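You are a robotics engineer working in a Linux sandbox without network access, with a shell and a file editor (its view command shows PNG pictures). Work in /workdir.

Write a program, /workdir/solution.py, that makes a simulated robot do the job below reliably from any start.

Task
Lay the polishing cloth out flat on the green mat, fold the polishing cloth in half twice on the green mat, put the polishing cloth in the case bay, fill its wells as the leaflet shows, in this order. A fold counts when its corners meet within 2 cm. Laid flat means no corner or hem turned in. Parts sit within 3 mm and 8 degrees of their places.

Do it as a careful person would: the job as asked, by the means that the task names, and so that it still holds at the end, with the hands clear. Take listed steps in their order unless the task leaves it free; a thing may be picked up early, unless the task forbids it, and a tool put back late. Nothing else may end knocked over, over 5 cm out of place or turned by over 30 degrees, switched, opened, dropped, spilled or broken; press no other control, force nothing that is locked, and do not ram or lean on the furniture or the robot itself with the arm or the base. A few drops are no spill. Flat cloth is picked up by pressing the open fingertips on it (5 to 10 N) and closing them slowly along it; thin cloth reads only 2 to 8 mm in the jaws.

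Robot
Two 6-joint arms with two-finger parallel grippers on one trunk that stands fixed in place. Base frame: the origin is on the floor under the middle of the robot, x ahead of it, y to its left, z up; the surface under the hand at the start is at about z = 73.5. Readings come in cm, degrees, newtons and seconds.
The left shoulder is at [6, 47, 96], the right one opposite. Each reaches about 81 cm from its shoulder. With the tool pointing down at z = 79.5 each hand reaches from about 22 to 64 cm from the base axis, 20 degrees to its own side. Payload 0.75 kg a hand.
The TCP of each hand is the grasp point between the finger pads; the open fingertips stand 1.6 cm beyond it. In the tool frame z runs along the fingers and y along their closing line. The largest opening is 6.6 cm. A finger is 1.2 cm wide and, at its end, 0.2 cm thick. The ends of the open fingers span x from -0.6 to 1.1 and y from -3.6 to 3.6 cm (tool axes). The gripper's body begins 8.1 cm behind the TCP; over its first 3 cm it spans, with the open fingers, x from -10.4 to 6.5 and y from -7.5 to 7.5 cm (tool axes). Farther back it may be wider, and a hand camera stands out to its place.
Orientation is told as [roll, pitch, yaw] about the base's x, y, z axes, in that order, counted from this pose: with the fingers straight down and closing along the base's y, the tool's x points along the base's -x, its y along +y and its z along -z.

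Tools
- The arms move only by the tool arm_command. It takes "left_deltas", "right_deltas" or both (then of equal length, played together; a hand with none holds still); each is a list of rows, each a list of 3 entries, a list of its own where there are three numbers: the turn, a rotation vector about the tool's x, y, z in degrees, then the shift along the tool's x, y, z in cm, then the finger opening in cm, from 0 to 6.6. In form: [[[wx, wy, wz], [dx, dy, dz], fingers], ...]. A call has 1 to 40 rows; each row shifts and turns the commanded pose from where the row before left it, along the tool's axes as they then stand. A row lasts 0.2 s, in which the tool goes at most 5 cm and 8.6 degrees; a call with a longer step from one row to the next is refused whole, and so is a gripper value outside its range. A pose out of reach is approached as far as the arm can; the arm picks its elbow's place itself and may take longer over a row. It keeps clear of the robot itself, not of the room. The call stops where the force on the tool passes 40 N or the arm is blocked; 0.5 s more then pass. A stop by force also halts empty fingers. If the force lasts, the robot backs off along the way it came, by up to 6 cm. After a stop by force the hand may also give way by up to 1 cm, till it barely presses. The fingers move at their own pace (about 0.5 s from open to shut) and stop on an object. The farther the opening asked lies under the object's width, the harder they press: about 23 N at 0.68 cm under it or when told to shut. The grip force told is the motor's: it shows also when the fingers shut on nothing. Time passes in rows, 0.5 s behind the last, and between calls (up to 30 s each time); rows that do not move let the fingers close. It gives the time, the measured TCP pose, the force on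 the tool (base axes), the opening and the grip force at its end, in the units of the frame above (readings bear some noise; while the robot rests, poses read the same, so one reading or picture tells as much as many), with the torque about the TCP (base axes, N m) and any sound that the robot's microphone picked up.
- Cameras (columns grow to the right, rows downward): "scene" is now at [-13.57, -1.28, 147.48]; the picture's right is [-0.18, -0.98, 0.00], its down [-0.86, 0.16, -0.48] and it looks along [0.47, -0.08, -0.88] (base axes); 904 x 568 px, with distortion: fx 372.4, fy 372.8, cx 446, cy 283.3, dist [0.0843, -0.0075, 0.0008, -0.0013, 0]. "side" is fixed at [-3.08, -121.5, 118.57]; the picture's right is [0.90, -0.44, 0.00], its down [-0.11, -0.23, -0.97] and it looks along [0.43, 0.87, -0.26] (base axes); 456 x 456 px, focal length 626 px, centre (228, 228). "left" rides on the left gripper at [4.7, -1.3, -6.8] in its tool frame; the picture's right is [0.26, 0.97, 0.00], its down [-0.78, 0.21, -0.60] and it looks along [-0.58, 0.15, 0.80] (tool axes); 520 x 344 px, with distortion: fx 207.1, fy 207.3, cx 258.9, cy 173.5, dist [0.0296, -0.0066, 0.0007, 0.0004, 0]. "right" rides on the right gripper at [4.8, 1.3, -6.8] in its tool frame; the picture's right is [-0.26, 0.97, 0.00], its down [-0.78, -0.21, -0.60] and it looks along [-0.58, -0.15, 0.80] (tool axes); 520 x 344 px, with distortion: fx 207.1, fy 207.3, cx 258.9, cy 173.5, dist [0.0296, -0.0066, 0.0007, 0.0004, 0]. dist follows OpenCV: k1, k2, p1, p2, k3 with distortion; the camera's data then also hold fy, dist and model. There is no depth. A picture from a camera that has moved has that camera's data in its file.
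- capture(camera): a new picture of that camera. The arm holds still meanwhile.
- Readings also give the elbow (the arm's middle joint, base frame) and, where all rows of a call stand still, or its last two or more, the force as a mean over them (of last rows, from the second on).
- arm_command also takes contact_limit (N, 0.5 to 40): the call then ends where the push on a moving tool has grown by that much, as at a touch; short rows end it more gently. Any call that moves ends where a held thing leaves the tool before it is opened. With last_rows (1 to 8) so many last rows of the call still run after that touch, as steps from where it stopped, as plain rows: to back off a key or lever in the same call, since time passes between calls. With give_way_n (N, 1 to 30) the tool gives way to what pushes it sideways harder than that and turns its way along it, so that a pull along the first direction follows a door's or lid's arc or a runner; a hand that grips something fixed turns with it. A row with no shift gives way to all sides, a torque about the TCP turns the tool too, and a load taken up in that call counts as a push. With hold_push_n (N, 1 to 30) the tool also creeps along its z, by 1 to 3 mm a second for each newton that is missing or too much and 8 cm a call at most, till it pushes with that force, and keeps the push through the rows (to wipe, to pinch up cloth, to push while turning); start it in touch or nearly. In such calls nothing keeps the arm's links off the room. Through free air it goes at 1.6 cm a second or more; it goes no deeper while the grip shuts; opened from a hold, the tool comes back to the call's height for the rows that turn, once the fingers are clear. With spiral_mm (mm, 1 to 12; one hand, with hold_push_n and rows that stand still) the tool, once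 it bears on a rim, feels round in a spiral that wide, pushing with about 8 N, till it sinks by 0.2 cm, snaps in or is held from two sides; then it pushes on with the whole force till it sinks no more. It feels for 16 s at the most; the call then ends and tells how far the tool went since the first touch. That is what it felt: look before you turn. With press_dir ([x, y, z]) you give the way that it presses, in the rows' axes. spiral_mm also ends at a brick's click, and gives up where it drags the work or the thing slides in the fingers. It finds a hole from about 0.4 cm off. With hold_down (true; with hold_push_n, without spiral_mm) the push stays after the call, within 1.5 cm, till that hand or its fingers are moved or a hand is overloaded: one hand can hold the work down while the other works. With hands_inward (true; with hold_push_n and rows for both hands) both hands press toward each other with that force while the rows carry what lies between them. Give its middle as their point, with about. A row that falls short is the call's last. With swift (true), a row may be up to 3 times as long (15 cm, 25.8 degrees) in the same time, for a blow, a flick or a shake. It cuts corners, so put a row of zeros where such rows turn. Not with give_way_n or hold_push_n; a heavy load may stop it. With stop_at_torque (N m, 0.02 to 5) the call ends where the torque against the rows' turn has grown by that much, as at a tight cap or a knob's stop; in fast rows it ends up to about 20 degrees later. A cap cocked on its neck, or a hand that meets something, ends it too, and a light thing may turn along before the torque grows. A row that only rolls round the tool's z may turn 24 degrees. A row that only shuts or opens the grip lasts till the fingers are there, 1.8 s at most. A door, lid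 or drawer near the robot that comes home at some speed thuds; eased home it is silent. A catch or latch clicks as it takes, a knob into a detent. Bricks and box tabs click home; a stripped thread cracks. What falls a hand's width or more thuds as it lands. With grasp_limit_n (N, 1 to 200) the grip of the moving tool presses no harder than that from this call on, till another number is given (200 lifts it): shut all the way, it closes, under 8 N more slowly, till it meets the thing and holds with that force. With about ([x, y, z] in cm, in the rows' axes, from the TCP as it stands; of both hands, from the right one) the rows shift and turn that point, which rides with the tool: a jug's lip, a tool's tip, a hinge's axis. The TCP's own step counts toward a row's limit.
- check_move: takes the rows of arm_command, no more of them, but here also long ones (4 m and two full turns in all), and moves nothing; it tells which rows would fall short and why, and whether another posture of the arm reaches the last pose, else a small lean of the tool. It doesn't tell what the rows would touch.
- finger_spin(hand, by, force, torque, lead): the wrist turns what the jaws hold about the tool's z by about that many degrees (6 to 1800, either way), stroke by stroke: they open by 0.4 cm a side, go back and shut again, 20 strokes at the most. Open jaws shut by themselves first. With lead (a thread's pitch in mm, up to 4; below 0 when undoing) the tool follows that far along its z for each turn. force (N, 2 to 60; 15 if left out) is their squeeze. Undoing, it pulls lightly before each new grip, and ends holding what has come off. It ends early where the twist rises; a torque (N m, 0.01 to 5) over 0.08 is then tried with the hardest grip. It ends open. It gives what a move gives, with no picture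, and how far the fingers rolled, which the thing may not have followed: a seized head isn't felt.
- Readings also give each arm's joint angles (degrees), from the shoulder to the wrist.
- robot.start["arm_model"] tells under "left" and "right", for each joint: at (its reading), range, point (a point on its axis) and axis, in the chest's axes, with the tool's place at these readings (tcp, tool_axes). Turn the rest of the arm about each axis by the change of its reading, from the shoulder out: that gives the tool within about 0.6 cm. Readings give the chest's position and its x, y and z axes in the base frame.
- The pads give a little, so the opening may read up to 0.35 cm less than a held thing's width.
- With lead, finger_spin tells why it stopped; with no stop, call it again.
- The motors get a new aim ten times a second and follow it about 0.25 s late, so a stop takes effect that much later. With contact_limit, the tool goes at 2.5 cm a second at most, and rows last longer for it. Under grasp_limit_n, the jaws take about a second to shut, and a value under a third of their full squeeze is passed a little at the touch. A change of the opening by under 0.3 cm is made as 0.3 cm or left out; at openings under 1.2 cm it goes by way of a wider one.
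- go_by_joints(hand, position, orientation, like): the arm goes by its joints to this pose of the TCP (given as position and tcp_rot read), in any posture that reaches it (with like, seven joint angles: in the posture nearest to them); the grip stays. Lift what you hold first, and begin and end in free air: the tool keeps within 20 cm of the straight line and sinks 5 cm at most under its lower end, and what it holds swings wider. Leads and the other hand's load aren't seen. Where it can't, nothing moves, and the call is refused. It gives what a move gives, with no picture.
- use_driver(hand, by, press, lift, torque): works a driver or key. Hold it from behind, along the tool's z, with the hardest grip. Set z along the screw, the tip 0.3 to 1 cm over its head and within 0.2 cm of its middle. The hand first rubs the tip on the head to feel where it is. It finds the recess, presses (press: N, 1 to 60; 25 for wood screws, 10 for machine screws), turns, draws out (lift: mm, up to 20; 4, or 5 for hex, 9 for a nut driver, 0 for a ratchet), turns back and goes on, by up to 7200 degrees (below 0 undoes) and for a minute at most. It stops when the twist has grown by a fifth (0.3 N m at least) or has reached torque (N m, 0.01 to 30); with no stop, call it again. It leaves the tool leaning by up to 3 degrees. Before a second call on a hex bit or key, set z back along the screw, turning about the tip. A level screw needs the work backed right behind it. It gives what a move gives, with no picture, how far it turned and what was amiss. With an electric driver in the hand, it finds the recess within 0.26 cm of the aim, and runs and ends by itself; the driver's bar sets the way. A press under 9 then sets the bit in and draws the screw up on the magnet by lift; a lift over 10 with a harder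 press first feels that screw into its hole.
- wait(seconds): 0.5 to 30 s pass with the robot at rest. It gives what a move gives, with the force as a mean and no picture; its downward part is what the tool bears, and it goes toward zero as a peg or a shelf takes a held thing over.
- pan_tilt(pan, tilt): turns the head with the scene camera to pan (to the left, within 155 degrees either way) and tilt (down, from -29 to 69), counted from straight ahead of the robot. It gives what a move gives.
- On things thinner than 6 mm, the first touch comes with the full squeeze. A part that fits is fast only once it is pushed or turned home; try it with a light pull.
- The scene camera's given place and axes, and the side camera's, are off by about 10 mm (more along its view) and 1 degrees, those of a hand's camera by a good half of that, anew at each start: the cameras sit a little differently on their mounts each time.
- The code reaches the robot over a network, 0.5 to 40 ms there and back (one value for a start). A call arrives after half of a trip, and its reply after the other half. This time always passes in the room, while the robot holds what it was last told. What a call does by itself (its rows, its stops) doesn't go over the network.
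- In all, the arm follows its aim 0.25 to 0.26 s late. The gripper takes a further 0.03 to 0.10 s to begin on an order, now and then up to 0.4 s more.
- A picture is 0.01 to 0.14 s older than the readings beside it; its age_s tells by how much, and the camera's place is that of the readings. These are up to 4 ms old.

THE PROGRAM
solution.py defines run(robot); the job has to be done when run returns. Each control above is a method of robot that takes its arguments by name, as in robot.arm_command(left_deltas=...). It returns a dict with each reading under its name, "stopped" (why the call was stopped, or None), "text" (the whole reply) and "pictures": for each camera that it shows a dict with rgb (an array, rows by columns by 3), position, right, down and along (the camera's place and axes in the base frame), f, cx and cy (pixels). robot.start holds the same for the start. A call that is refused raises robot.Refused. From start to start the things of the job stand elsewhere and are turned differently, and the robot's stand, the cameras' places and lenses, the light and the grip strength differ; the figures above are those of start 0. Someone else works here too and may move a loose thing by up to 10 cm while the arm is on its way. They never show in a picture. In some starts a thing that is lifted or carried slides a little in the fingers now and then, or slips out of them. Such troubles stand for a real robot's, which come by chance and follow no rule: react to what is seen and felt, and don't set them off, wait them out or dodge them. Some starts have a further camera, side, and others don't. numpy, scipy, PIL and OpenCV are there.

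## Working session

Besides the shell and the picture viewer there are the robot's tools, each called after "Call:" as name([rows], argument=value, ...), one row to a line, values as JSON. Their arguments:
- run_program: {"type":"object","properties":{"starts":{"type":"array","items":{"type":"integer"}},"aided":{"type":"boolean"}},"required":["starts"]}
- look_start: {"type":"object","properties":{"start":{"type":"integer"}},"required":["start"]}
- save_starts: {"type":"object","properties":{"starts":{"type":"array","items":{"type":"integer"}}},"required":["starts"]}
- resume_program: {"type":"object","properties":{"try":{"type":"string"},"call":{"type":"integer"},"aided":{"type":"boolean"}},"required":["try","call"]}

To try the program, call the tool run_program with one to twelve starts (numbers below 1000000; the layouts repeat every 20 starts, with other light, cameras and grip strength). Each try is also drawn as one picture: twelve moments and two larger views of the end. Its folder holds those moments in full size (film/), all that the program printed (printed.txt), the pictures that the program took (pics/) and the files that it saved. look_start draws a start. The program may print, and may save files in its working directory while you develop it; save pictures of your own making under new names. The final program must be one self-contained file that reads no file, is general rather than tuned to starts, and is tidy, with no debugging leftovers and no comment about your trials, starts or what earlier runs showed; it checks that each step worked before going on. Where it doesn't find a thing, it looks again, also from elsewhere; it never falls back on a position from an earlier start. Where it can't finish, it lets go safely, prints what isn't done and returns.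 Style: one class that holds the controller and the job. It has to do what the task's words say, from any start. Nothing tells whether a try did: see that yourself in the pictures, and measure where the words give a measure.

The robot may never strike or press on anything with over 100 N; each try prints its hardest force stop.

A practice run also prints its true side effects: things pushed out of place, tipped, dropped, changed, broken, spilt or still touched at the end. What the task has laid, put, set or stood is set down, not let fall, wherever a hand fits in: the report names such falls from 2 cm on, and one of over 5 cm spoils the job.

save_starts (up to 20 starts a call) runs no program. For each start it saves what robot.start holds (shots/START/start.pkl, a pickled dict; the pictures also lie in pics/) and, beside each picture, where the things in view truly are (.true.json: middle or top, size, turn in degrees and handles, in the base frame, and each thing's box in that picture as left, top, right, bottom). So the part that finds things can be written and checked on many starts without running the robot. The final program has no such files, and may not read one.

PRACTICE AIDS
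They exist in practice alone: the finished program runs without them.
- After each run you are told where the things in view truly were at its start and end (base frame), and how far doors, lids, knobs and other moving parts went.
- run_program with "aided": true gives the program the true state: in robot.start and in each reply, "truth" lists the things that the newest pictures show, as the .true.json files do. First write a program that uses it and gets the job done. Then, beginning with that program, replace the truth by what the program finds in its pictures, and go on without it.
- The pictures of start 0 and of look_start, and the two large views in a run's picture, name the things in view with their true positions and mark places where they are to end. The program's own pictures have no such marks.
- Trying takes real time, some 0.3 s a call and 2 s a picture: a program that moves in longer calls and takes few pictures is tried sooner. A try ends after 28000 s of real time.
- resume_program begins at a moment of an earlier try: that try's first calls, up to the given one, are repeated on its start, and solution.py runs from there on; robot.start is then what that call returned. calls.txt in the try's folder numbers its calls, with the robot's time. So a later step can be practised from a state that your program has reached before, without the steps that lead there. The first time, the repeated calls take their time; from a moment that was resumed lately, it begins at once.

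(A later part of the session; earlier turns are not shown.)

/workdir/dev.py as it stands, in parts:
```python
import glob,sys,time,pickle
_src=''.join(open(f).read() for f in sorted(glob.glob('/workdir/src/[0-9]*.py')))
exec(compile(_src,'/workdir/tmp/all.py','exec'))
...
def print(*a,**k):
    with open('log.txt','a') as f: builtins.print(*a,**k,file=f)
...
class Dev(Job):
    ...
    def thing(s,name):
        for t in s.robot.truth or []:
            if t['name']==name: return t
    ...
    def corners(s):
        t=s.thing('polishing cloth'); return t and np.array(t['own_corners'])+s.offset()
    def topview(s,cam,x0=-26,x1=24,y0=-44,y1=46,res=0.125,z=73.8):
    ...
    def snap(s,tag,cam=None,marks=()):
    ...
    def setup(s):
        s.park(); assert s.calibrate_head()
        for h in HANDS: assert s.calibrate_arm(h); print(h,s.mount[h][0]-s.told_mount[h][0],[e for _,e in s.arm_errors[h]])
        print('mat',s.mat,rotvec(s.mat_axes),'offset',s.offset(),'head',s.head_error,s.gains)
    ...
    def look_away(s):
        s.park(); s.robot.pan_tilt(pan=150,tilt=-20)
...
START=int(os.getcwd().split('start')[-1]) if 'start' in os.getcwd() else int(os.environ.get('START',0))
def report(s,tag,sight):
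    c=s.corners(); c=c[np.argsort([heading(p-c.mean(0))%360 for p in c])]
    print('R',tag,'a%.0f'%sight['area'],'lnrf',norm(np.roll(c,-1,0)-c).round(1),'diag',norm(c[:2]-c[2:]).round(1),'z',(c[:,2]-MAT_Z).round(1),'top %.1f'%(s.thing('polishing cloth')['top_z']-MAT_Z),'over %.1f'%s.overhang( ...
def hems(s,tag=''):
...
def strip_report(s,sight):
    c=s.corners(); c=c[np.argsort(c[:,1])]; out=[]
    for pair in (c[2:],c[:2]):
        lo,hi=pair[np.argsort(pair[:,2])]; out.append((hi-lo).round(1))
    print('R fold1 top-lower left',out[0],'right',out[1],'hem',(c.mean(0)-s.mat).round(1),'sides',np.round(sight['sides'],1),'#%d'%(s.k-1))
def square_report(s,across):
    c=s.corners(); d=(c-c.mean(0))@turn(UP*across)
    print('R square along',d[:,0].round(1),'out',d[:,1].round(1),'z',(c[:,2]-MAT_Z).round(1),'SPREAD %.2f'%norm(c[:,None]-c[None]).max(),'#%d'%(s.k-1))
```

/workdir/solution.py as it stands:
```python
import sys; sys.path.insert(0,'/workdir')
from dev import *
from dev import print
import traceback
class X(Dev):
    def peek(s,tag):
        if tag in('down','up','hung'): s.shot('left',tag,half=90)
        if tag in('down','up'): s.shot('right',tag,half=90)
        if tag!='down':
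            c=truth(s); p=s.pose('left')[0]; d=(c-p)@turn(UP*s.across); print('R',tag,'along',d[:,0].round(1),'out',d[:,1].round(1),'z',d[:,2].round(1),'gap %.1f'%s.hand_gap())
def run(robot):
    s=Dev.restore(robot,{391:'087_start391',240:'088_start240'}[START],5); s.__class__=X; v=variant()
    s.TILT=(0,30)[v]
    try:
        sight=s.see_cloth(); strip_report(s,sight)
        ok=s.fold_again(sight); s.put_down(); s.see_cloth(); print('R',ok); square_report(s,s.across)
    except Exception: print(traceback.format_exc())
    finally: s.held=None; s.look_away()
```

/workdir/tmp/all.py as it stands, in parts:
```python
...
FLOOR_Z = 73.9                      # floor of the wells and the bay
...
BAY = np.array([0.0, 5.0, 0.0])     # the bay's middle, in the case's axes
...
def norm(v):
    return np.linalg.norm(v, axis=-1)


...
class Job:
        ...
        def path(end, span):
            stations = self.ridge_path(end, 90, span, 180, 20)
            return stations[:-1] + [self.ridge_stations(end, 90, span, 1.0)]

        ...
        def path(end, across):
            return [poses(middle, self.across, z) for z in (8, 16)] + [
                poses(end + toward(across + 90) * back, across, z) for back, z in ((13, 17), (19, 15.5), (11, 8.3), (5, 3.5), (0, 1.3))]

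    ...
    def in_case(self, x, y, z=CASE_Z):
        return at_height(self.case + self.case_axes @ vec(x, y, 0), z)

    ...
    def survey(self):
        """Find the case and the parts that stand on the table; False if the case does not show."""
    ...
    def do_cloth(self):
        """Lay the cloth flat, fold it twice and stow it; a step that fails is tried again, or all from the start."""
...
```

```bash
cd /workdir; cat > tmp/exp_full.py <<'EOF'
import sys; sys.path.insert(0,'/workdir')
from dev import *
from dev import print
import traceback
class X(Dev):
    LIMIT=900
    def see_cloth(s):
        if s.robot.clock>s.LIMIT: raise RuntimeError('time')
        s.sight=super().see_cloth(); return s.sight
    def is_flat(s,sight,lenience=0):
        r=super().is_flat(sight,lenience)
        if sight['area']>700: report(s,'flat %s'%r,sight)
        return r
    def draw_out(s,sight): print('R draw'); return super().draw_out(sight)
    def lay_out(s,c,way): r=super().lay_out(c,way); print('R lay',way,r,'t=%.0f'%s.robot.clock); return r
    def pull_corners(s,sight): print('R pull'); return super().pull_corners(sight)
    def fold_once(s,sight): r=super().fold_once(sight); print('R fold_once',r); return r
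    def fold_again(s,sight): r=super().fold_again(sight); print('R fold_again',r); return r
    def is_strip(s,sight): r=super().is_strip(sight); print('R strip?',r,'a%.0f'%sight['area']); strip_report(s,sight); return r
    def is_square(s,sight): r=super().is_square(sight); print('R square?',r,'a%.0f'%sight['area'],np.round(sight['sides'],1)); square_report(s,s.across); return r
    def stow_cloth(s,sight): r=super().stow_cloth(sight); print('R stow',r); return r
    def cloth_in_bay(s):
        r=super().cloth_in_bay(); s.snap('bay'); c=s.corners(); b=s.in_case(*BAY[:2])
        print('R bay',r,((c-b)@s.case_axes)[:,:2].mean(0).round(1),'z',(c[:,2]-FLOOR_Z).round(1),'top %.1f'%(s.thing('polishing cloth')['top_z']-FLOOR_Z),'SPREAD %.2f'%norm(c[:,None]-c[None]).max(),'t=%.0f'%s.robot.clock); return r
def run(robot):
    s=Dev(robot); s.__class__=X; s.across=0
    try:
        v=START//20; s.TILT=30; s.ALPHA=(10,17)[v%2]; print('R alpha',s.ALPHA,'tilt',s.TILT)
        s.setup(); s.survey(); print('R done',s.do_cloth())
    except Exception: print(traceback.format_exc())
    finally: s.held=None; s.look_away()
EOF
cp tmp/exp_full.py solution.py; time START=120 python3 mock.py 077_start102 0,1,2,3,4; grep '^R' tmp/mock/log.txt | head -30 | cut -c1-160
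```

```text
759 calls; 244 lines
no traceback
R alpha 10 tilt 30
R draw
R lay -1.0 True t=47
R flat False a828 lnrf [29.5 29.5 28.1 28.7] diag [40.3 41.6] z [0.7 0.1 0.2 0.8] top 2.6 over 0.0 #2
R pull
R flat False a848 lnrf [29.3 28.2 29.6 29.9] diag [41.3 41.4] z [0.7 0.3 0.8 0.3] top 1.2 over -1.3 #3
R pull
R lay 1.0 True t=114
R lay -1.0 True t=142
R lay 1.0 True t=175
R lay -1.0 True t=203
R lay 1.0 True t=236
R lay -1.0 True t=264
R lay 1.0 True t=297
R lay -1.0 True t=325
R lay 1.0 True t=357
R lay -1.0 True t=385
R lay 1.0 True t=417
R lay -1.0 True t=445
R lay 1.0 True t=477
R lay -1.0 True t=505
R lay 1.0 True t=537
R lay -1.0 True t=565
R lay 1.0 True t=597
R lay -1.0 True t=625
R lay 1.0 True t=657
R lay -1.0 True t=685
R done False
real	0m34.311s
user	0m38.065s
sys	0m0.613s
```

Call:
run_program(starts=[400,421,402,423,404,425,406,427,408,430,414,438], aided=true)

```text
start 400: the program ran to its end; ended at 283 s after 212 calls; force stops 1, the hardest at 40 N; side effects: none; picture: runs/093_start400/film.png
truly, at the start (base frame, cm): polishing cloth middle [51.6, 38.3, 74.9], its own corners [[55.9, 45.3, 72.0], [48.5, 39.8, 73.6], [42.4, 30.1, 73.6], [62.6, 35.7, 73.6]], 27% lying open; green mat top [51.0, 6.0, 73.7], turned -90.0 degrees; case bay top [56.5, -25.0, 73.9], turned -90.0 degrees; lens spray middle [32.7, -27.9, 77.9], turned 76.0 degrees; dust blower middle [41.3, -27.1, 77.9], turned -83.0 degrees; swab tube middle [33.2, -17.2, 77.3], turned -169.0 degrees; dusting brush middle [42.0, -33.3, 77.1], turned -109.0 degrees; grease pot middle [41.3, -20.6, 75.3], turned 159.0 degrees; colour filter middle [36.6, -38.0, 75.1], turned -121.0 degrees; colour filter middle [49.3, -49.5, 75.1], turned 172.0 degrees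; optics care case middle [56.5, -30.0, 74.7], turned -90.0 degrees; narrow copper plate middle [37.0, -49.5, 74.9], turned -90.0 degrees
truly, at the end (base frame, cm): polishing cloth middle [55.6, -26.4, 74.4], its own corners [[62.2, -18.4, 74.2], [62.0, -18.9, 74.0], [60.2, -17.2, 74.0], [62.9, -20.8, 74.6]], 27% lying open; green mat top [51.0, 6.0, 73.7], turned -90.0 degrees; case bay top [56.5, -25.3, 73.9], turned -90.0 degrees; lens spray middle [32.7, -27.9, 77.9], turned 76.0 degrees; dust blower middle [41.3, -27.1, 77.9], turned -83.0 degrees; swab tube middle [33.2, -17.2, 77.3], turned -169.0 degrees; dusting brush middle [42.0, -33.3, 77.1], turned -109.0 degrees; grease pot middle [41.3, -20.6, 75.3], turned 159.0 degrees; colour filter middle [36.6, -38.0, 75.1], turned -121.0 degrees; colour filter middle [49.3, -49.5, 75.1], turned 172.0 degrees; narrow copper plate middle [37.0, -49.5, 74.9], turned -90.0 degrees; wide copper plate middle [37.0, -54.5, 74.9], turned -90.0 degrees; plate rest middle [37.0, -58.5, 74.1], turned 0.0 degrees; wide copper plate middle [37.0, -61.3, 74.9], turned -90.0 degrees; narrow copper plate middle [37.0, -66.7, 74.9], turned -90.0 degrees; lower cell frame middle [47.0, -60.0, 74.1], turned -90.0 degrees

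start 421: the program ran to its end; ended at 380 s after 233 calls; force stops 0; side effects: none; picture: runs/093_start421/film.png
truly, at the start (base frame, cm): polishing cloth middle [57.3, 41.9, 75.0], its own corners [[62.3, 47.9, 74.1], [54.1, 44.9, 73.6], [45.7, 33.3, 74.2], [68.7, 41.2, 73.6]], 32% lying open; green mat top [51.0, 16.0, 73.7], turned -90.0 degrees; case bay top [56.5, -15.0, 73.9], turned -90.0 degrees; lens spray middle [42.1, -30.5, 77.9], turned -99.0 degrees; dust blower middle [40.8, -15.4, 77.9], turned -153.0 degrees; swab tube middle [33.8, -9.8, 77.3], turned 54.0 degrees; dusting brush middle [32.0, -18.3, 77.1], turned -76.0 degrees; grease pot middle [38.0, -21.5, 75.3], turned -94.0 degrees; colour filter middle [40.7, -8.1, 75.1], turned 174.0 degrees; colour filter middle [35.4, -27.6, 75.1], turned -119.0 degrees; narrow copper plate middle [37.0, -39.5, 74.9], turned -90.0 degrees; optics care case middle [56.5, -20.0, 74.7], turned -90.0 degrees; wide copper plate middle [37.0, -44.5, 74.9], turned -90.0 degrees
truly, at the end (base frame, cm): polishing cloth middle [37.0, 13.5, 72.8], its own corners [[28.9, 28.3, 67.4], [29.0, -0.7, 66.7], [50.6, -1.9, 74.1], [51.2, 27.8, 73.8]], 82% lying open; green mat top [51.0, 16.0, 73.7], turned -90.0 degrees; case bay top [56.5, -15.0, 73.9], turned -90.0 degrees; lens spray middle [42.1, -30.5, 77.9], turned -99.0 degrees; dust blower middle [40.8, -15.4, 77.9], turned -153.0 degrees; swab tube middle [33.8, -9.8, 77.3], turned 54.0 degrees; dusting brush middle [32.0, -18.3, 77.1], turned -76.0 degrees; grease pot middle [38.0, -21.5, 75.3], turned -94.0 degrees; colour filter middle [40.7, -8.1, 75.1], turned 174.0 degrees; colour filter middle [35.4, -27.6, 75.1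], turned -119.0 degrees; wide copper plate middle [37.0, -44.5, 74.9], turned -90.0 degrees; narrow copper plate middle [37.0, -39.5, 74.9], turned -90.0 degrees; wide copper plate middle [37.0, -51.3, 74.9], turned -90.0 degrees; plate rest middle [37.0, -48.5, 74.1], turned 0.0 degrees; narrow copper plate middle [37.0, -56.7, 74.9], turned -90.0 degrees; lower cell frame middle [47.0, -50.0, 74.1], turned -90.0 degrees

start 402: the program ran to its end; ended at 261 s after 194 calls; force stops 0; side effects: none; picture: runs/093_start402/film.png
truly, at the start (base frame, cm): polishing cloth middle [46.0, 44.3, 74.4], its own corners [[39.6, 51.6, 64.7], [42.0, 45.5, 73.6], [42.3, 31.7, 73.6], [53.0, 46.0, 73.8]], 24% lying open; green mat top [46.0, 11.0, 73.7], turned -90.0 degrees; case bay top [51.5, -20.0, 73.9], turned -90.0 degrees; lens spray middle [27.3, -31.9, 77.9], turned 96.0 degrees; dust blower middle [34.7, -25.3, 77.9], turned -6.0 degrees; swab tube middle [39.6, -44.9, 77.3], turned 174.0 degrees; dusting brush middle [33.4, -31.0, 77.1], turned 92.0 degrees; grease pot middle [27.3, -12.3, 75.3], turned -8.0 degrees; colour filter middle [34.8, -18.8, 75.1], turned -117.0 degrees; colour filter middle [34.9, -37.1, 75.1], turned 33.0 degrees; optics care case middle [51.5, -25.0, 74.7], turned -90.0 degrees; narrow copper plate middle [32.0, -44.5, 74.9], turned -90.0 degrees; wide copper plate middle [32.0, -49.5, 74.9], turned -90.0 degrees; plate rest middle [32.0, -53.5, 74.1], turned 0.0 degrees; lower cell frame middle [42.0, -55.0, 74.1], turned -90.0 degrees; leaflet middle [77.0, -18.2, 86.8], turned -90.0 degrees
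truly, at the end (base frame, cm): polishing cloth middle [50.6, -21.8, 74.4], its own corners [[56.3, -13.5, 74.4], [56.5, -14.4, 74.2], [56.6, -14.2, 74.0], [55.4, -13.4, 74.9]], 26% lying open; green mat top [46.0, 11.0, 73.7], turned -90.0 degrees; case bay top [51.5, -20.0, 73.9], turned -90.0 degrees; lens spray middle [27.3, -31.9, 77.9], turned 96.0 degrees; dust blower middle [34.7, -25.3, 77.9], turned -6.0 degrees; swab tube middle [39.6, -44.9, 77.3], turned 174.0 degrees; dusting brush middle [33.4, -31.0, 77.1], turned 92.0 degrees; grease pot middle [27.3, -12.3, 75.3], turned -8.0 degrees; colour filter middle [34.8, -18.8, 75.1], turned -117.0 degrees; colour filter middle [34.9, -37.1, 75.1], turned 33.0 degrees; narrow copper plate middle [32.0, -44.5, 74.9], turned -90.0 degrees; wide copper plate middle [32.0, -49.5, 74.9], turned -90.0 degrees; wide copper plate middle [32.0, -56.3, 74.9], turned -90.0 degrees; plate rest middle [32.0, -53.5, 74.1], turned 0.0 degrees; narrow copper plate middle [32.0, -61.7, 74.9], turned -90.0 degrees; lower cell frame middle [42.0, -55.0, 74.1], turned -90.0 degrees

start 423: the program ran to its end; ended at 269 s after 151 calls; force stops 0; side effects: none; picture: runs/093_start423/film.png
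truly, at the start (base frame, cm): polishing cloth middle [47.6, 26.3, 75.3], its own corners [[50.8, 33.7, 75.0], [44.9, 27.6, 73.6], [42.4, 13.7, 74.6], [55.5, 28.4, 73.6]], 23% lying open; green mat top [46.0, 6.0, 73.7], turned -90.0 degrees; case bay top [51.5, -25.0, 73.9], turned -90.0 degrees; lens spray middle [34.1, -27.6, 77.9], turned -39.0 degrees; dust blower middle [36.2, -18.2, 77.9], turned -57.0 degrees; swab tube middle [36.8, -34.3, 77.3], turned -85.0 degrees; dusting brush middle [32.0, -42.7, 77.1], turned -41.0 degrees; grease pot middle [41.4, -48.8, 75.3], turned -94.0 degrees; colour filter middle [26.9, -31.6, 75.1], turned -22.0 degrees; colour filter middle [27.8, -20.5, 75.1], turned -107.0 degrees; optics care case middle [51.5, -30.0, 74.7], turned -90.0 degrees; narrow copper plate middle [32.0, -49.5, 74.9], turned -90.0 degrees; wide copper plate middle [32.0, -54.5, 74.9], turned -90.0 degrees
truly, at the end (base frame, cm): polishing cloth middle [41.0, 12.5, 74.8], its own corners [[38.6, 29.4, 73.6], [43.2, 21.2, 73.8], [33.7, -6.1, 75.6], [48.9, 14.2, 73.8]], 38% lying open; green mat top [46.0, 6.0, 73.7], turned -90.0 degrees; case bay top [51.5, -25.0, 73.9], turned -90.0 degrees; lens spray middle [34.1, -27.6, 77.9], turned -39.0 degrees; dust blower middle [36.2, -18.2, 77.9], turned -57.0 degrees; swab tube middle [36.8, -34.3, 77.3], turned -85.0 degrees; dusting brush middle [32.0, -42.7, 77.1], turned -41.0 degrees; grease pot middle [41.4, -48.8, 75.3], turned -94.0 degrees; colour filter middle [26.9, -31.6, 75.1], turned -22.0 degrees; colour filter middle [27.8, -20.5, 75.1], turned -107.0 degrees; narrow copper plate middle [32.0, -49.5, 74.9], turned -90.0 degrees; wide copper plate middle [32.0, -54.5, 74.9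], turned -90.0 degrees; plate rest middle [32.0, -58.5, 74.1], turned 0.0 degrees; wide copper plate middle [32.0, -61.3, 74.9], turned -90.0 degrees; narrow copper plate middle [32.0, -66.7, 74.9], turned -90.0 degrees; lower cell frame middle [42.0, -60.0, 74.1], turned -90.0 degrees

start 404: the program ran to its end; ended at 637 s after 469 calls; force stops 1, the hardest at 40 N; side effects: none; picture: runs/093_start404/film.png
truly, at the start (base frame, cm): polishing cloth middle [50.1, 27.2, 75.3], its own corners [[50.8, 34.2, 73.6], [46.3, 26.8, 73.6], [49.2, 13.9, 73.8], [59.5, 32.4, 73.6]], 26% lying open; green mat top [51.0, 1.0, 73.7], turned -90.0 degrees; case bay top [56.5, -30.0, 73.9], turned -90.0 degrees; lens spray middle [31.9, -44.8, 77.9], turned -91.0 degrees; dust blower middle [39.4, -31.6, 77.9], turned 161.0 degrees; swab tube middle [41.1, -40.1, 77.3], turned 78.0 degrees; dusting brush middle [38.8, -25.9, 77.1], turned -176.0 degrees; grease pot middle [33.8, -20.1, 75.3], turned -129.0 degrees; colour filter middle [33.2, -39.1, 75.1], turned -27.0 degrees; colour filter middle [32.5, -31.4, 75.1], turned -113.0 degrees; optics care case middle [56.5, -35.0, 74.7], turned -90.0 degrees; narrow copper plate middle [37.0, -54.5, 74.9], turned -90.0 degrees; wide copper plate middle [37.0, -59.5, 74.9], turned -90.0 degrees; leaflet middle [79.9, -35.2, 86.8], turned -96.0 degrees
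truly, at the end (base frame, cm): polishing cloth middle [55.9, -31.0, 74.3], its own corners [[62.5, -23.3, 74.7], [62.1, -23.5, 74.0], [62.5, -23.8, 74.0], [62.1, -23.5, 75.4]], 26% lying open; green mat top [51.0, 1.0, 73.7], turned -90.0 degrees; case bay top [56.5, -30.0, 73.9], turned -90.0 degrees; lens spray middle [31.9, -44.8, 77.9], turned -91.0 degrees; dust blower middle [39.4, -31.6, 77.9], turned 161.0 degrees; swab tube middle [41.1, -40.1, 77.3], turned 78.0 degrees; dusting brush middle [38.8, -25.9, 77.1], turned -176.0 degrees; grease pot middle [33.8, -20.1, 75.3], turned -129.0 degrees; colour filter middle [33.2, -39.1, 75.1], turned -27.0 degrees; colour filter middle [32.5, -31.4, 75.1], turned -113.0 degrees; narrow copper plate middle [37.0, -54.5, 74.9], turned -90.0 degrees; wide copper plate middle [37.0, -59.5, 74.9], turned -90.0 degrees; plate rest middle [37.0, -63.5, 74.1], turned 0.0 degrees; wide copper plate middle [37.0, -66.3, 74.9], turned -90.0 degrees; narrow copper plate middle [37.0, -71.7, 74.9], turned -90.0 degrees; lower cell frame middle [47.0, -65.0, 74.1], turned -90.0 degrees

start 425: the program ran to its end; ended at 688 s after 418 calls; force stops 2, the hardest at 40 N; side effects: none; picture: runs/093_start425/film.png
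truly, at the start (base frame, cm): polishing cloth middle [56.5, 47.8, 74.9], its own corners [[56.3, 56.7, 71.7], [51.7, 49.4, 73.6], [50.8, 36.8, 73.6], [62.8, 47.9, 73.6]], 28% lying open; green mat top [56.0, 16.0, 73.7], turned -90.0 degrees; case bay top [61.5, -15.0, 73.9], turned -90.0 degrees; lens spray middle [44.5, -11.1, 77.9], turned 142.0 degrees; dust blower middle [38.8, -13.1, 77.9], turned -10.0 degrees; swab tube middle [43.3, -22.0, 77.3], turned 38.0 degrees; dusting brush middle [48.5, -39.2, 77.1], turned 141.0 degrees; grease pot middle [37.8, -19.5, 75.3], turned -93.0 degrees; colour filter middle [46.5, -27.6, 75.1], turned 33.0 degrees; colour filter middle [37.2, -29.1, 75.1], turned -14.0 degrees; narrow copper plate middle [42.0, -39.5, 74.9], turned -90.0 degrees
truly, at the end (base frame, cm): polishing cloth middle [35.5, 15.5, 68.5], its own corners [[33.5, 25.8, 53.4], [38.4, 27.5, 73.9], [48.1, 4.5, 74.0], [32.3, 0.7, 59.9]], 43% lying open; green mat top [56.0, 16.0, 73.7], turned -90.0 degrees; case bay top [61.5, -15.0, 73.9], turned -90.0 degrees; lens spray middle [44.5, -11.1, 77.9], turned 142.0 degrees; dust blower middle [38.8, -13.1, 77.9], turned -10.0 degrees; swab tube middle [43.3, -22.0, 77.3], turned 38.0 degrees; dusting brush middle [48.5, -39.2, 77.1], turned 141.0 degrees; grease pot middle [37.8, -19.5, 75.3], turned -93.0 degrees; colour filter middle [46.5, -27.6, 75.1], turned 33.0 degrees; colour filter middle [37.2, -29.1, 75.1], turned -14.0 degrees; wide copper plate middle [42.0, -44.5, 74.9], turned -90.0 degrees; wide copper plate middle [42.0, -51.3, 74.9], turned -90.0 degrees; narrow copper plate middle [42.0, -39.5, 74.9], turned -90.0 degrees; plate rest middle [42.0, -48.5, 74.1], turned 0.0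 degrees; narrow copper plate middle [42.0, -56.7, 74.9], turned -90.0 degrees; lower cell frame middle [52.0, -50.0, 74.1], turned -90.0 degrees

start 406: the program ran to its end; ended at 293 s after 231 calls; force stops 0; side effects: none; picture: runs/093_start406/film.png
truly, at the start (base frame, cm): polishing cloth middle [48.9, 33.3, 75.1], its own corners [[54.1, 39.4, 74.1], [46.3, 36.4, 73.6], [38.2, 24.5, 73.8], [60.5, 33.7, 73.6]], 31% lying open; green mat top [46.0, 6.0, 73.7], turned -90.0 degrees; case bay top [51.5, -25.0, 73.9], turned -90.0 degrees; lens spray middle [27.2, -37.1, 77.9], turned 3.0 degrees; dust blower middle [35.7, -38.6, 77.9], turned -172.0 degrees; swab tube middle [27.4, -18.0, 77.3], turned 63.0 degrees; dusting brush middle [33.2, -16.8, 77.1], turned 59.0 degrees; grease pot middle [36.1, -29.6, 75.3], turned 61.0 degrees; colour filter middle [42.8, -48.6, 75.1], turned 167.0 degrees; colour filter middle [29.3, -22.8, 75.1], turned -178.0 degrees; optics care case middle [51.5, -30.0, 74.7], turned -90.0 degrees; narrow copper plate middle [32.0, -49.5, 74.9], turned -90.0 degrees; wide copper plate middle [32.0, -54.5, 74.9], turned -90.0 degrees; leaflet middle [77.6, -19.7, 86.8], turned -93.0 degrees
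truly, at the end (base frame, cm): polishing cloth middle [50.2, -25.8, 74.3], its own corners [[57.0, -17.8, 74.1], [56.1, -18.3, 74.0], [54.3, -18.5, 74.0], [56.2, -18.7, 74.5]], 26% lying open; green mat top [46.0, 6.0, 73.7], turned -90.0 degrees; case bay top [51.5, -25.0, 73.9], turned -90.0 degrees; lens spray middle [27.2, -37.1, 77.9], turned 3.0 degrees; dust blower middle [35.7, -38.6, 77.9], turned -172.0 degrees; swab tube middle [27.4, -18.0, 77.3], turned 63.0 degrees; dusting brush middle [33.2, -16.8, 77.1], turned 59.0 degrees; grease pot middle [36.1, -29.6, 75.3], turned 61.0 degrees; colour filter middle [42.8, -48.6, 75.1], turned 167.0 degrees; colour filter middle [29.3, -22.8, 75.1], turned -178.0 degrees; narrow copper plate middle [32.0, -49.5, 74.9], turned -90.0 degrees; wide copper plate middle [32.0, -54.5, 74.9], turned -90.0 degrees; plate rest middle [32.0, -58.5, 74.1], turned 0.0 degrees; wide copper plate middle [32.0, -61.3, 74.9], turned -90.0 degrees; narrow copper plate middle [32.0, -66.7, 74.9], turned -90.0 degrees; lower cell frame middle [42.0, -60.0, 74.1], turned -90.0 degrees

start 427: the program ran to its end; ended at 566 s after 473 calls; force stops 6, the hardest at 210 N; side effects: cc cloth on the floor; picture: runs/093_start427/film.png
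truly, at the start (base frame, cm): polishing cloth middle [44.8, 22.6, 75.2], its own corners [[48.9, 28.4, 74.7], [41.8, 24.7, 73.6], [36.3, 14.6, 73.8], [55.6, 21.6, 73.6]], 25% lying open; green mat top [51.0, -4.0, 73.7], turned -90.0 degrees; case bay top [56.5, -35.0, 73.9], turned -90.0 degrees; lens spray middle [33.5, -46.0, 77.9], turned -143.0 degrees; dust blower middle [41.6, -35.1, 77.9], turned -109.0 degrees; swab tube middle [30.6, -26.1, 77.3], turned -20.0 degrees; dusting brush middle [32.9, -50.8, 77.1], turned 14.0 degrees; grease pot middle [36.7, -27.6, 75.3], turned 53.0 degrees; colour filter middle [40.0, -41.1, 75.1], turned -78.0 degrees; colour filter middle [34.5, -39.5, 75.1], turned -114.0 degrees; optics care case middle [56.5, -40.0, 74.7], turned -90.0 degrees; narrow copper plate middle [37.0, -59.5, 74.9], turned -90.0 degrees; wide copper plate middle [37.0, -64.5, 74.9], turned -90.0 degrees; plate rest middle [37.0, -68.5, 74.1], turned 0.0 degrees; wide copper plate middle [37.0, -71.3, 74.9], turned -90.0 degrees; lower cell frame middle [47.0, -70.0, 74.1], turned -90.0 degrees
truly, at the end (base frame, cm): polishing cloth middle [23.0, -1.6, 3.3], its own corners [[32.1, -12.4, 0.1], [26.8, 11.7, 0.3], [23.0, 13.4, 0.1], [31.7, -10.6, 0.8]], 39% lying open; green mat top [51.0, -4.0, 73.7], turned -90.0 degrees; case bay top [56.5, -35.0, 73.9], turned -90.0 degrees; lens spray middle [33.5, -46.0, 77.9], turned -143.0 degrees; dust blower middle [41.6, -35.1, 77.9], turned -109.0 degrees; swab tube middle [30.6, -26.1, 77.3], turned -20.0 degrees; dusting brush middle [32.9, -50.8, 77.1], turned 14.0 degrees; grease pot middle [36.7, -27.6, 75.3], turned 53.0 degrees; colour filter middle [40.0, -41.1, 75.1], turned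 -78.0 degrees; colour filter middle [34.5, -39.5, 75.1], turned -114.0 degrees; narrow copper plate middle [37.0, -59.5, 74.9], turned -90.0 degrees; wide copper plate middle [37.0, -64.5, 74.9], turned -90.0 degrees; plate rest middle [37.0, -68.5, 74.1], turned 0.0 degrees; wide copper plate middle [37.0, -71.3, 74.9], turned -90.0 degrees; narrow copper plate middle [37.0, -76.7, 74.9], turned -90.0 degrees; optics care case middle [56.5, -40.0, 74.7], turned -90.0 degrees

start 408: the program ran to its end; ended at 275 s after 207 calls; force stops 1, the hardest at 40 N; side effects: none; picture: runs/093_start408/film.png
truly, at the start (base frame, cm): polishing cloth middle [43.5, 29.1, 75.1], its own corners [[48.3, 34.5, 74.0], [40.3, 31.5, 73.6], [32.0, 20.9, 73.6], [55.7, 27.6, 73.6]], 31% lying open; green mat top [46.0, 1.0, 73.7], turned -90.0 degrees; case bay top [51.5, -30.0, 73.9], turned -90.0 degrees; lens spray middle [36.2, -36.2, 77.9], turned -44.0 degrees; dust blower middle [35.5, -45.2, 77.9], turned -137.0 degrees; swab tube middle [37.6, -53.6, 77.3], turned 157.0 degrees; dusting brush middle [30.1, -23.6, 77.1], turned -164.0 degrees; grease pot middle [35.0, -22.9, 75.3], turned 93.0 degrees; colour filter middle [29.3, -41.5, 75.1], turned 104.0 degrees; colour filter middle [33.7, -29.1, 75.1], turned -3.0 degrees; optics care case middle [51.5, -35.0, 74.7], turned -90.0 degrees; narrow copper plate middle [32.0, -54.5, 74.9], turned -90.0 degrees; wide copper plate middle [32.0, -59.5, 74.9], turned -90.0 degrees; plate rest middle [32.0, -63.5, 74.1], turned 0.0 degrees; lower cell frame middle [42.0, -65.0, 74.1], turned -90.0 degrees; wide copper plate middle [32.0, -66.3, 74.9], turned -90.0 degrees
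truly, at the end (base frame, cm): polishing cloth middle [51.1, -31.8, 74.4], its own corners [[58.8, -24.6, 74.1], [58.0, -26.2, 74.2], [58.6, -26.0, 74.0], [58.4, -24.5, 74.5]], 26% lying open; green mat top [46.0, 1.0, 73.7], turned -90.0 degrees; case bay top [51.5, -30.0, 73.9], turned -90.0 degrees; lens spray middle [36.2, -36.2, 77.9], turned -44.0 degrees; dust blower middle [35.5, -45.2, 77.9], turned -137.0 degrees; swab tube middle [37.6, -53.6, 77.3], turned 157.0 degrees; dusting brush middle [30.1, -23.6, 77.1], turned -164.0 degrees; grease pot middle [35.0, -22.9, 75.3], turned 93.0 degrees; colour filter middle [29.3, -41.5, 75.1], turned 104.0 degrees; colour filter middle [33.7, -29.1, 75.1], turned -3.0 degrees; narrow copper plate middle [32.0, -54.5, 74.9], turned -90.0 degrees; wide copper plate middle [32.0, -59.5, 74.9], turned -90.0 degrees; plate rest middle [32.0, -63.5, 74.1], turned 0.0 degrees; wide copper plate middle [32.0, -66.3, 74.9], turned -90.0 degrees; narrow copper plate middle [32.0, -71.7, 74.9], turned -90.0 degrees; lower cell frame middle [42.0, -65.0, 74.1], turned -90.0 degrees

start 430: the program ran to its end; ended at 444 s after 342 calls; force stops 0; side effects: none; picture: runs/093_start430/film.png
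truly, at the start (base frame, cm): polishing cloth middle [52.9, 33.4, 75.2], its own corners [[55.8, 40.5, 74.0], [49.8, 33.8, 73.6], [48.8, 22.7, 73.8], [61.7, 35.8, 73.6]], 23% lying open; green mat top [46.0, 11.0, 73.7], turned -90.0 degrees; case bay top [51.5, -20.0, 73.9], turned -90.0 degrees; lens spray middle [38.0, -10.2, 77.9], turned 1.0 degrees; dust blower middle [35.4, -16.2, 77.9], turned -95.0 degrees; swab tube middle [35.5, -36.8, 77.3], turned -8.0 degrees; dusting brush middle [28.3, -29.5, 77.1], turned -26.0 degrees; grease pot middle [29.6, -22.3, 75.3], turned -70.0 degrees; colour filter middle [34.3, -31.9, 75.1], turned 98.0 degrees; colour filter middle [28.8, -14.8, 75.1], turned 86.0 degrees; optics care case middle [51.5, -25.0, 74.7], turned -90.0 degrees; narrow copper plate middle [32.0, -44.5, 74.9], turned -90.0 degrees
truly, at the end (base frame, cm): polishing cloth middle [50.0, -21.5, 74.4], its own corners [[55.8, -13.5, 75.0], [56.2, -13.8, 74.2], [56.2, -13.8, 74.0], [55.7, -13.4, 75.1]], 25% lying open; green mat top [46.0, 11.0, 73.7], turned -90.0 degrees; case bay top [51.5, -20.0, 73.9], turned -90.0 degrees; lens spray middle [38.0, -10.2, 77.9], turned 1.0 degrees; dust blower middle [35.4, -16.2, 77.9], turned -95.0 degrees; swab tube middle [35.5, -36.8, 77.3], turned -8.0 degrees; dusting brush middle [28.3, -29.5, 77.1], turned -26.0 degrees; grease pot middle [29.6, -22.3, 75.3], turned -70.0 degrees; colour filter middle [34.3, -31.9, 75.1], turned 98.0 degrees; colour filter middle [28.8, -14.8, 75.1], turned 86.0 degrees; narrow copper plate middle [32.0, -44.5, 74.9], turned -90.0 degrees; wide copper plate middle [32.0, -49.5, 74.9], turned -90.0 degrees; wide copper plate middle [32.0, -56.3, 74.9], turned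 -90.0 degrees; plate rest middle [32.0, -53.5, 74.1], turned 0.0 degrees; narrow copper plate middle [32.0, -61.7, 74.9], turned -90.0 degrees; lower cell frame middle [42.0, -55.0, 74.1], turned -90.0 degrees

start 414: the program ran to its end; ended at 962 s after 707 calls; force stops 3, the hardest at 40 N; side effects: none; picture: runs/093_start414/film.png
truly, at the start (base frame, cm): polishing cloth middle [50.5, 41.2, 75.2], its own corners [[55.3, 47.3, 74.3], [47.7, 43.9, 73.6], [41.7, 31.7, 73.8], [60.2, 39.8, 73.6]], 26% lying open; green mat top [46.0, 16.0, 73.7], turned -90.0 degrees; case bay top [51.5, -15.0, 73.9], turned -90.0 degrees; lens spray middle [36.8, -15.5, 77.9], turned 145.0 degrees; dust blower middle [30.0, -13.3, 77.9], turned 38.0 degrees; swab tube middle [35.0, -6.5, 77.3], turned -136.0 degrees; dusting brush middle [35.0, -24.0, 77.1], turned -80.0 degrees; grease pot middle [29.6, -20.7, 75.3], turned 160.0 degrees; colour filter middle [29.1, -28.4, 75.1], turned -61.0 degrees; colour filter middle [36.7, -32.0, 75.1], turned 147.0 degrees; optics care case middle [51.5, -20.0, 74.7], turned -90.0 degrees; narrow copper plate middle [32.0, -39.5, 74.9], turned -90.0 degrees; wide copper plate middle [32.0, -44.5, 74.9], turned -90.0 degrees
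truly, at the end (base frame, cm): polishing cloth middle [41.2, 19.4, 74.7], its own corners [[45.7, 27.7, 74.3], [37.8, 24.6, 75.6], [32.6, 3.7, 74.6], [43.5, 25.5, 73.9]], 37% lying open; green mat top [46.0, 16.0, 73.7], turned -90.0 degrees; case bay top [51.5, -15.0, 73.9], turned -90.0 degrees; lens spray middle [36.8, -15.5, 77.9], turned 145.0 degrees; dust blower middle [30.0, -13.3, 77.9], turned 38.0 degrees; swab tube middle [35.0, -6.5, 77.3], turned -136.0 degrees; dusting brush middle [35.0, -24.0, 77.1], turned -80.0 degrees; grease pot middle [29.6, -20.7, 75.3], turned 160.0 degrees; colour filter middle [29.1, -28.4, 75.1], turned -61.0 degrees; colour filter middle [36.7, -32.0, 75.1], turned 147.0 degrees; wide copper plate middle [32.0, -44.5, 74.9], turned -90.0 degrees; wide copper plate middle [32.0, -51.3, 74.9], turned -90.0 degrees; narrow copper plate middle [32.0, -39.5, 74.9], turned -90.0 degrees; plate rest middle [32.0, -48.5, 74.1], turned 0.0 degrees; narrow copper plate middle [32.0, -56.7, 74.9], turned -90.0 degrees; lower cell frame middle [42.0, -50.0, 74.1], turned -90.0 degrees

start 438: the program ran to its end; ended at 553 s after 421 calls; force stops 2, the hardest at 40 N; side effects: none; picture: runs/093_start438/film.png
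truly, at the start (base frame, cm): polishing cloth middle [54.7, 29.1, 75.2], its own corners [[58.3, 35.4, 74.8], [51.5, 30.9, 73.6], [46.8, 17.5, 73.8], [65.4, 31.7, 73.6]], 29% lying open; green mat top [51.0, 1.0, 73.7], turned -90.0 degrees; case bay top [56.5, -30.0, 73.9], turned -90.0 degrees; lens spray middle [42.5, -37.4, 77.9], turned -29.0 degrees; dust blower middle [39.7, -30.0, 77.9], turned 77.0 degrees; swab tube middle [30.9, -32.7, 77.3], turned 176.0 degrees; dusting brush middle [33.3, -27.2, 77.1], turned 138.0 degrees; grease pot middle [33.4, -38.2, 75.3], turned -158.0 degrees; colour filter middle [34.7, -45.6, 75.1], turned -137.0 degrees; colour filter middle [37.0, -22.0, 75.1], turned 104.0 degrees; optics care case middle [56.5, -35.0, 74.7], turned -90.0 degrees; narrow copper plate middle [37.0, -54.5, 74.9], turned -90.0 degrees; wide copper plate middle [37.0, -59.5, 74.9], turned -90.0 degrees
truly, at the end (base frame, cm): polishing cloth middle [55.8, -30.9, 74.3], its own corners [[62.3, -23.6, 74.2], [63.1, -23.8, 74.2], [62.6, -24.0, 74.0], [61.7, -23.8, 74.4]], 27% lying open; green mat top [51.0, 1.0, 73.7], turned -90.0 degrees; case bay top [56.5, -30.0, 73.9], turned -90.0 degrees; lens spray middle [42.5, -37.4, 77.9], turned -29.0 degrees; dust blower middle [39.7, -30.0, 77.9], turned 77.0 degrees; swab tube middle [30.9, -32.7, 77.3], turned 176.0 degrees; dusting brush middle [33.3, -27.2, 77.1], turned 138.0 degrees; grease pot middle [33.4, -38.2, 75.3], turned -158.0 degrees; colour filter middle [34.7, -45.6, 75.1], turned -137.0 degrees; colour filter middle [37.0, -22.0, 75.1], turned 104.0 degrees; narrow copper plate middle [37.0, -54.5, 74.9], turned -90.0 degrees; wide copper plate middle [37.0, -59.5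, 74.9], turned -90.0 degrees; plate rest middle [37.0, -63.5, 74.1], turned 0.0 degrees; wide copper plate middle [37.0, -66.3, 74.9], turned -90.0 degrees; narrow copper plate middle [37.0, -71.7, 74.9], turned -90.0 degrees; lower cell frame middle [47.0, -65.0, 74.1], turned -90.0 degrees
```

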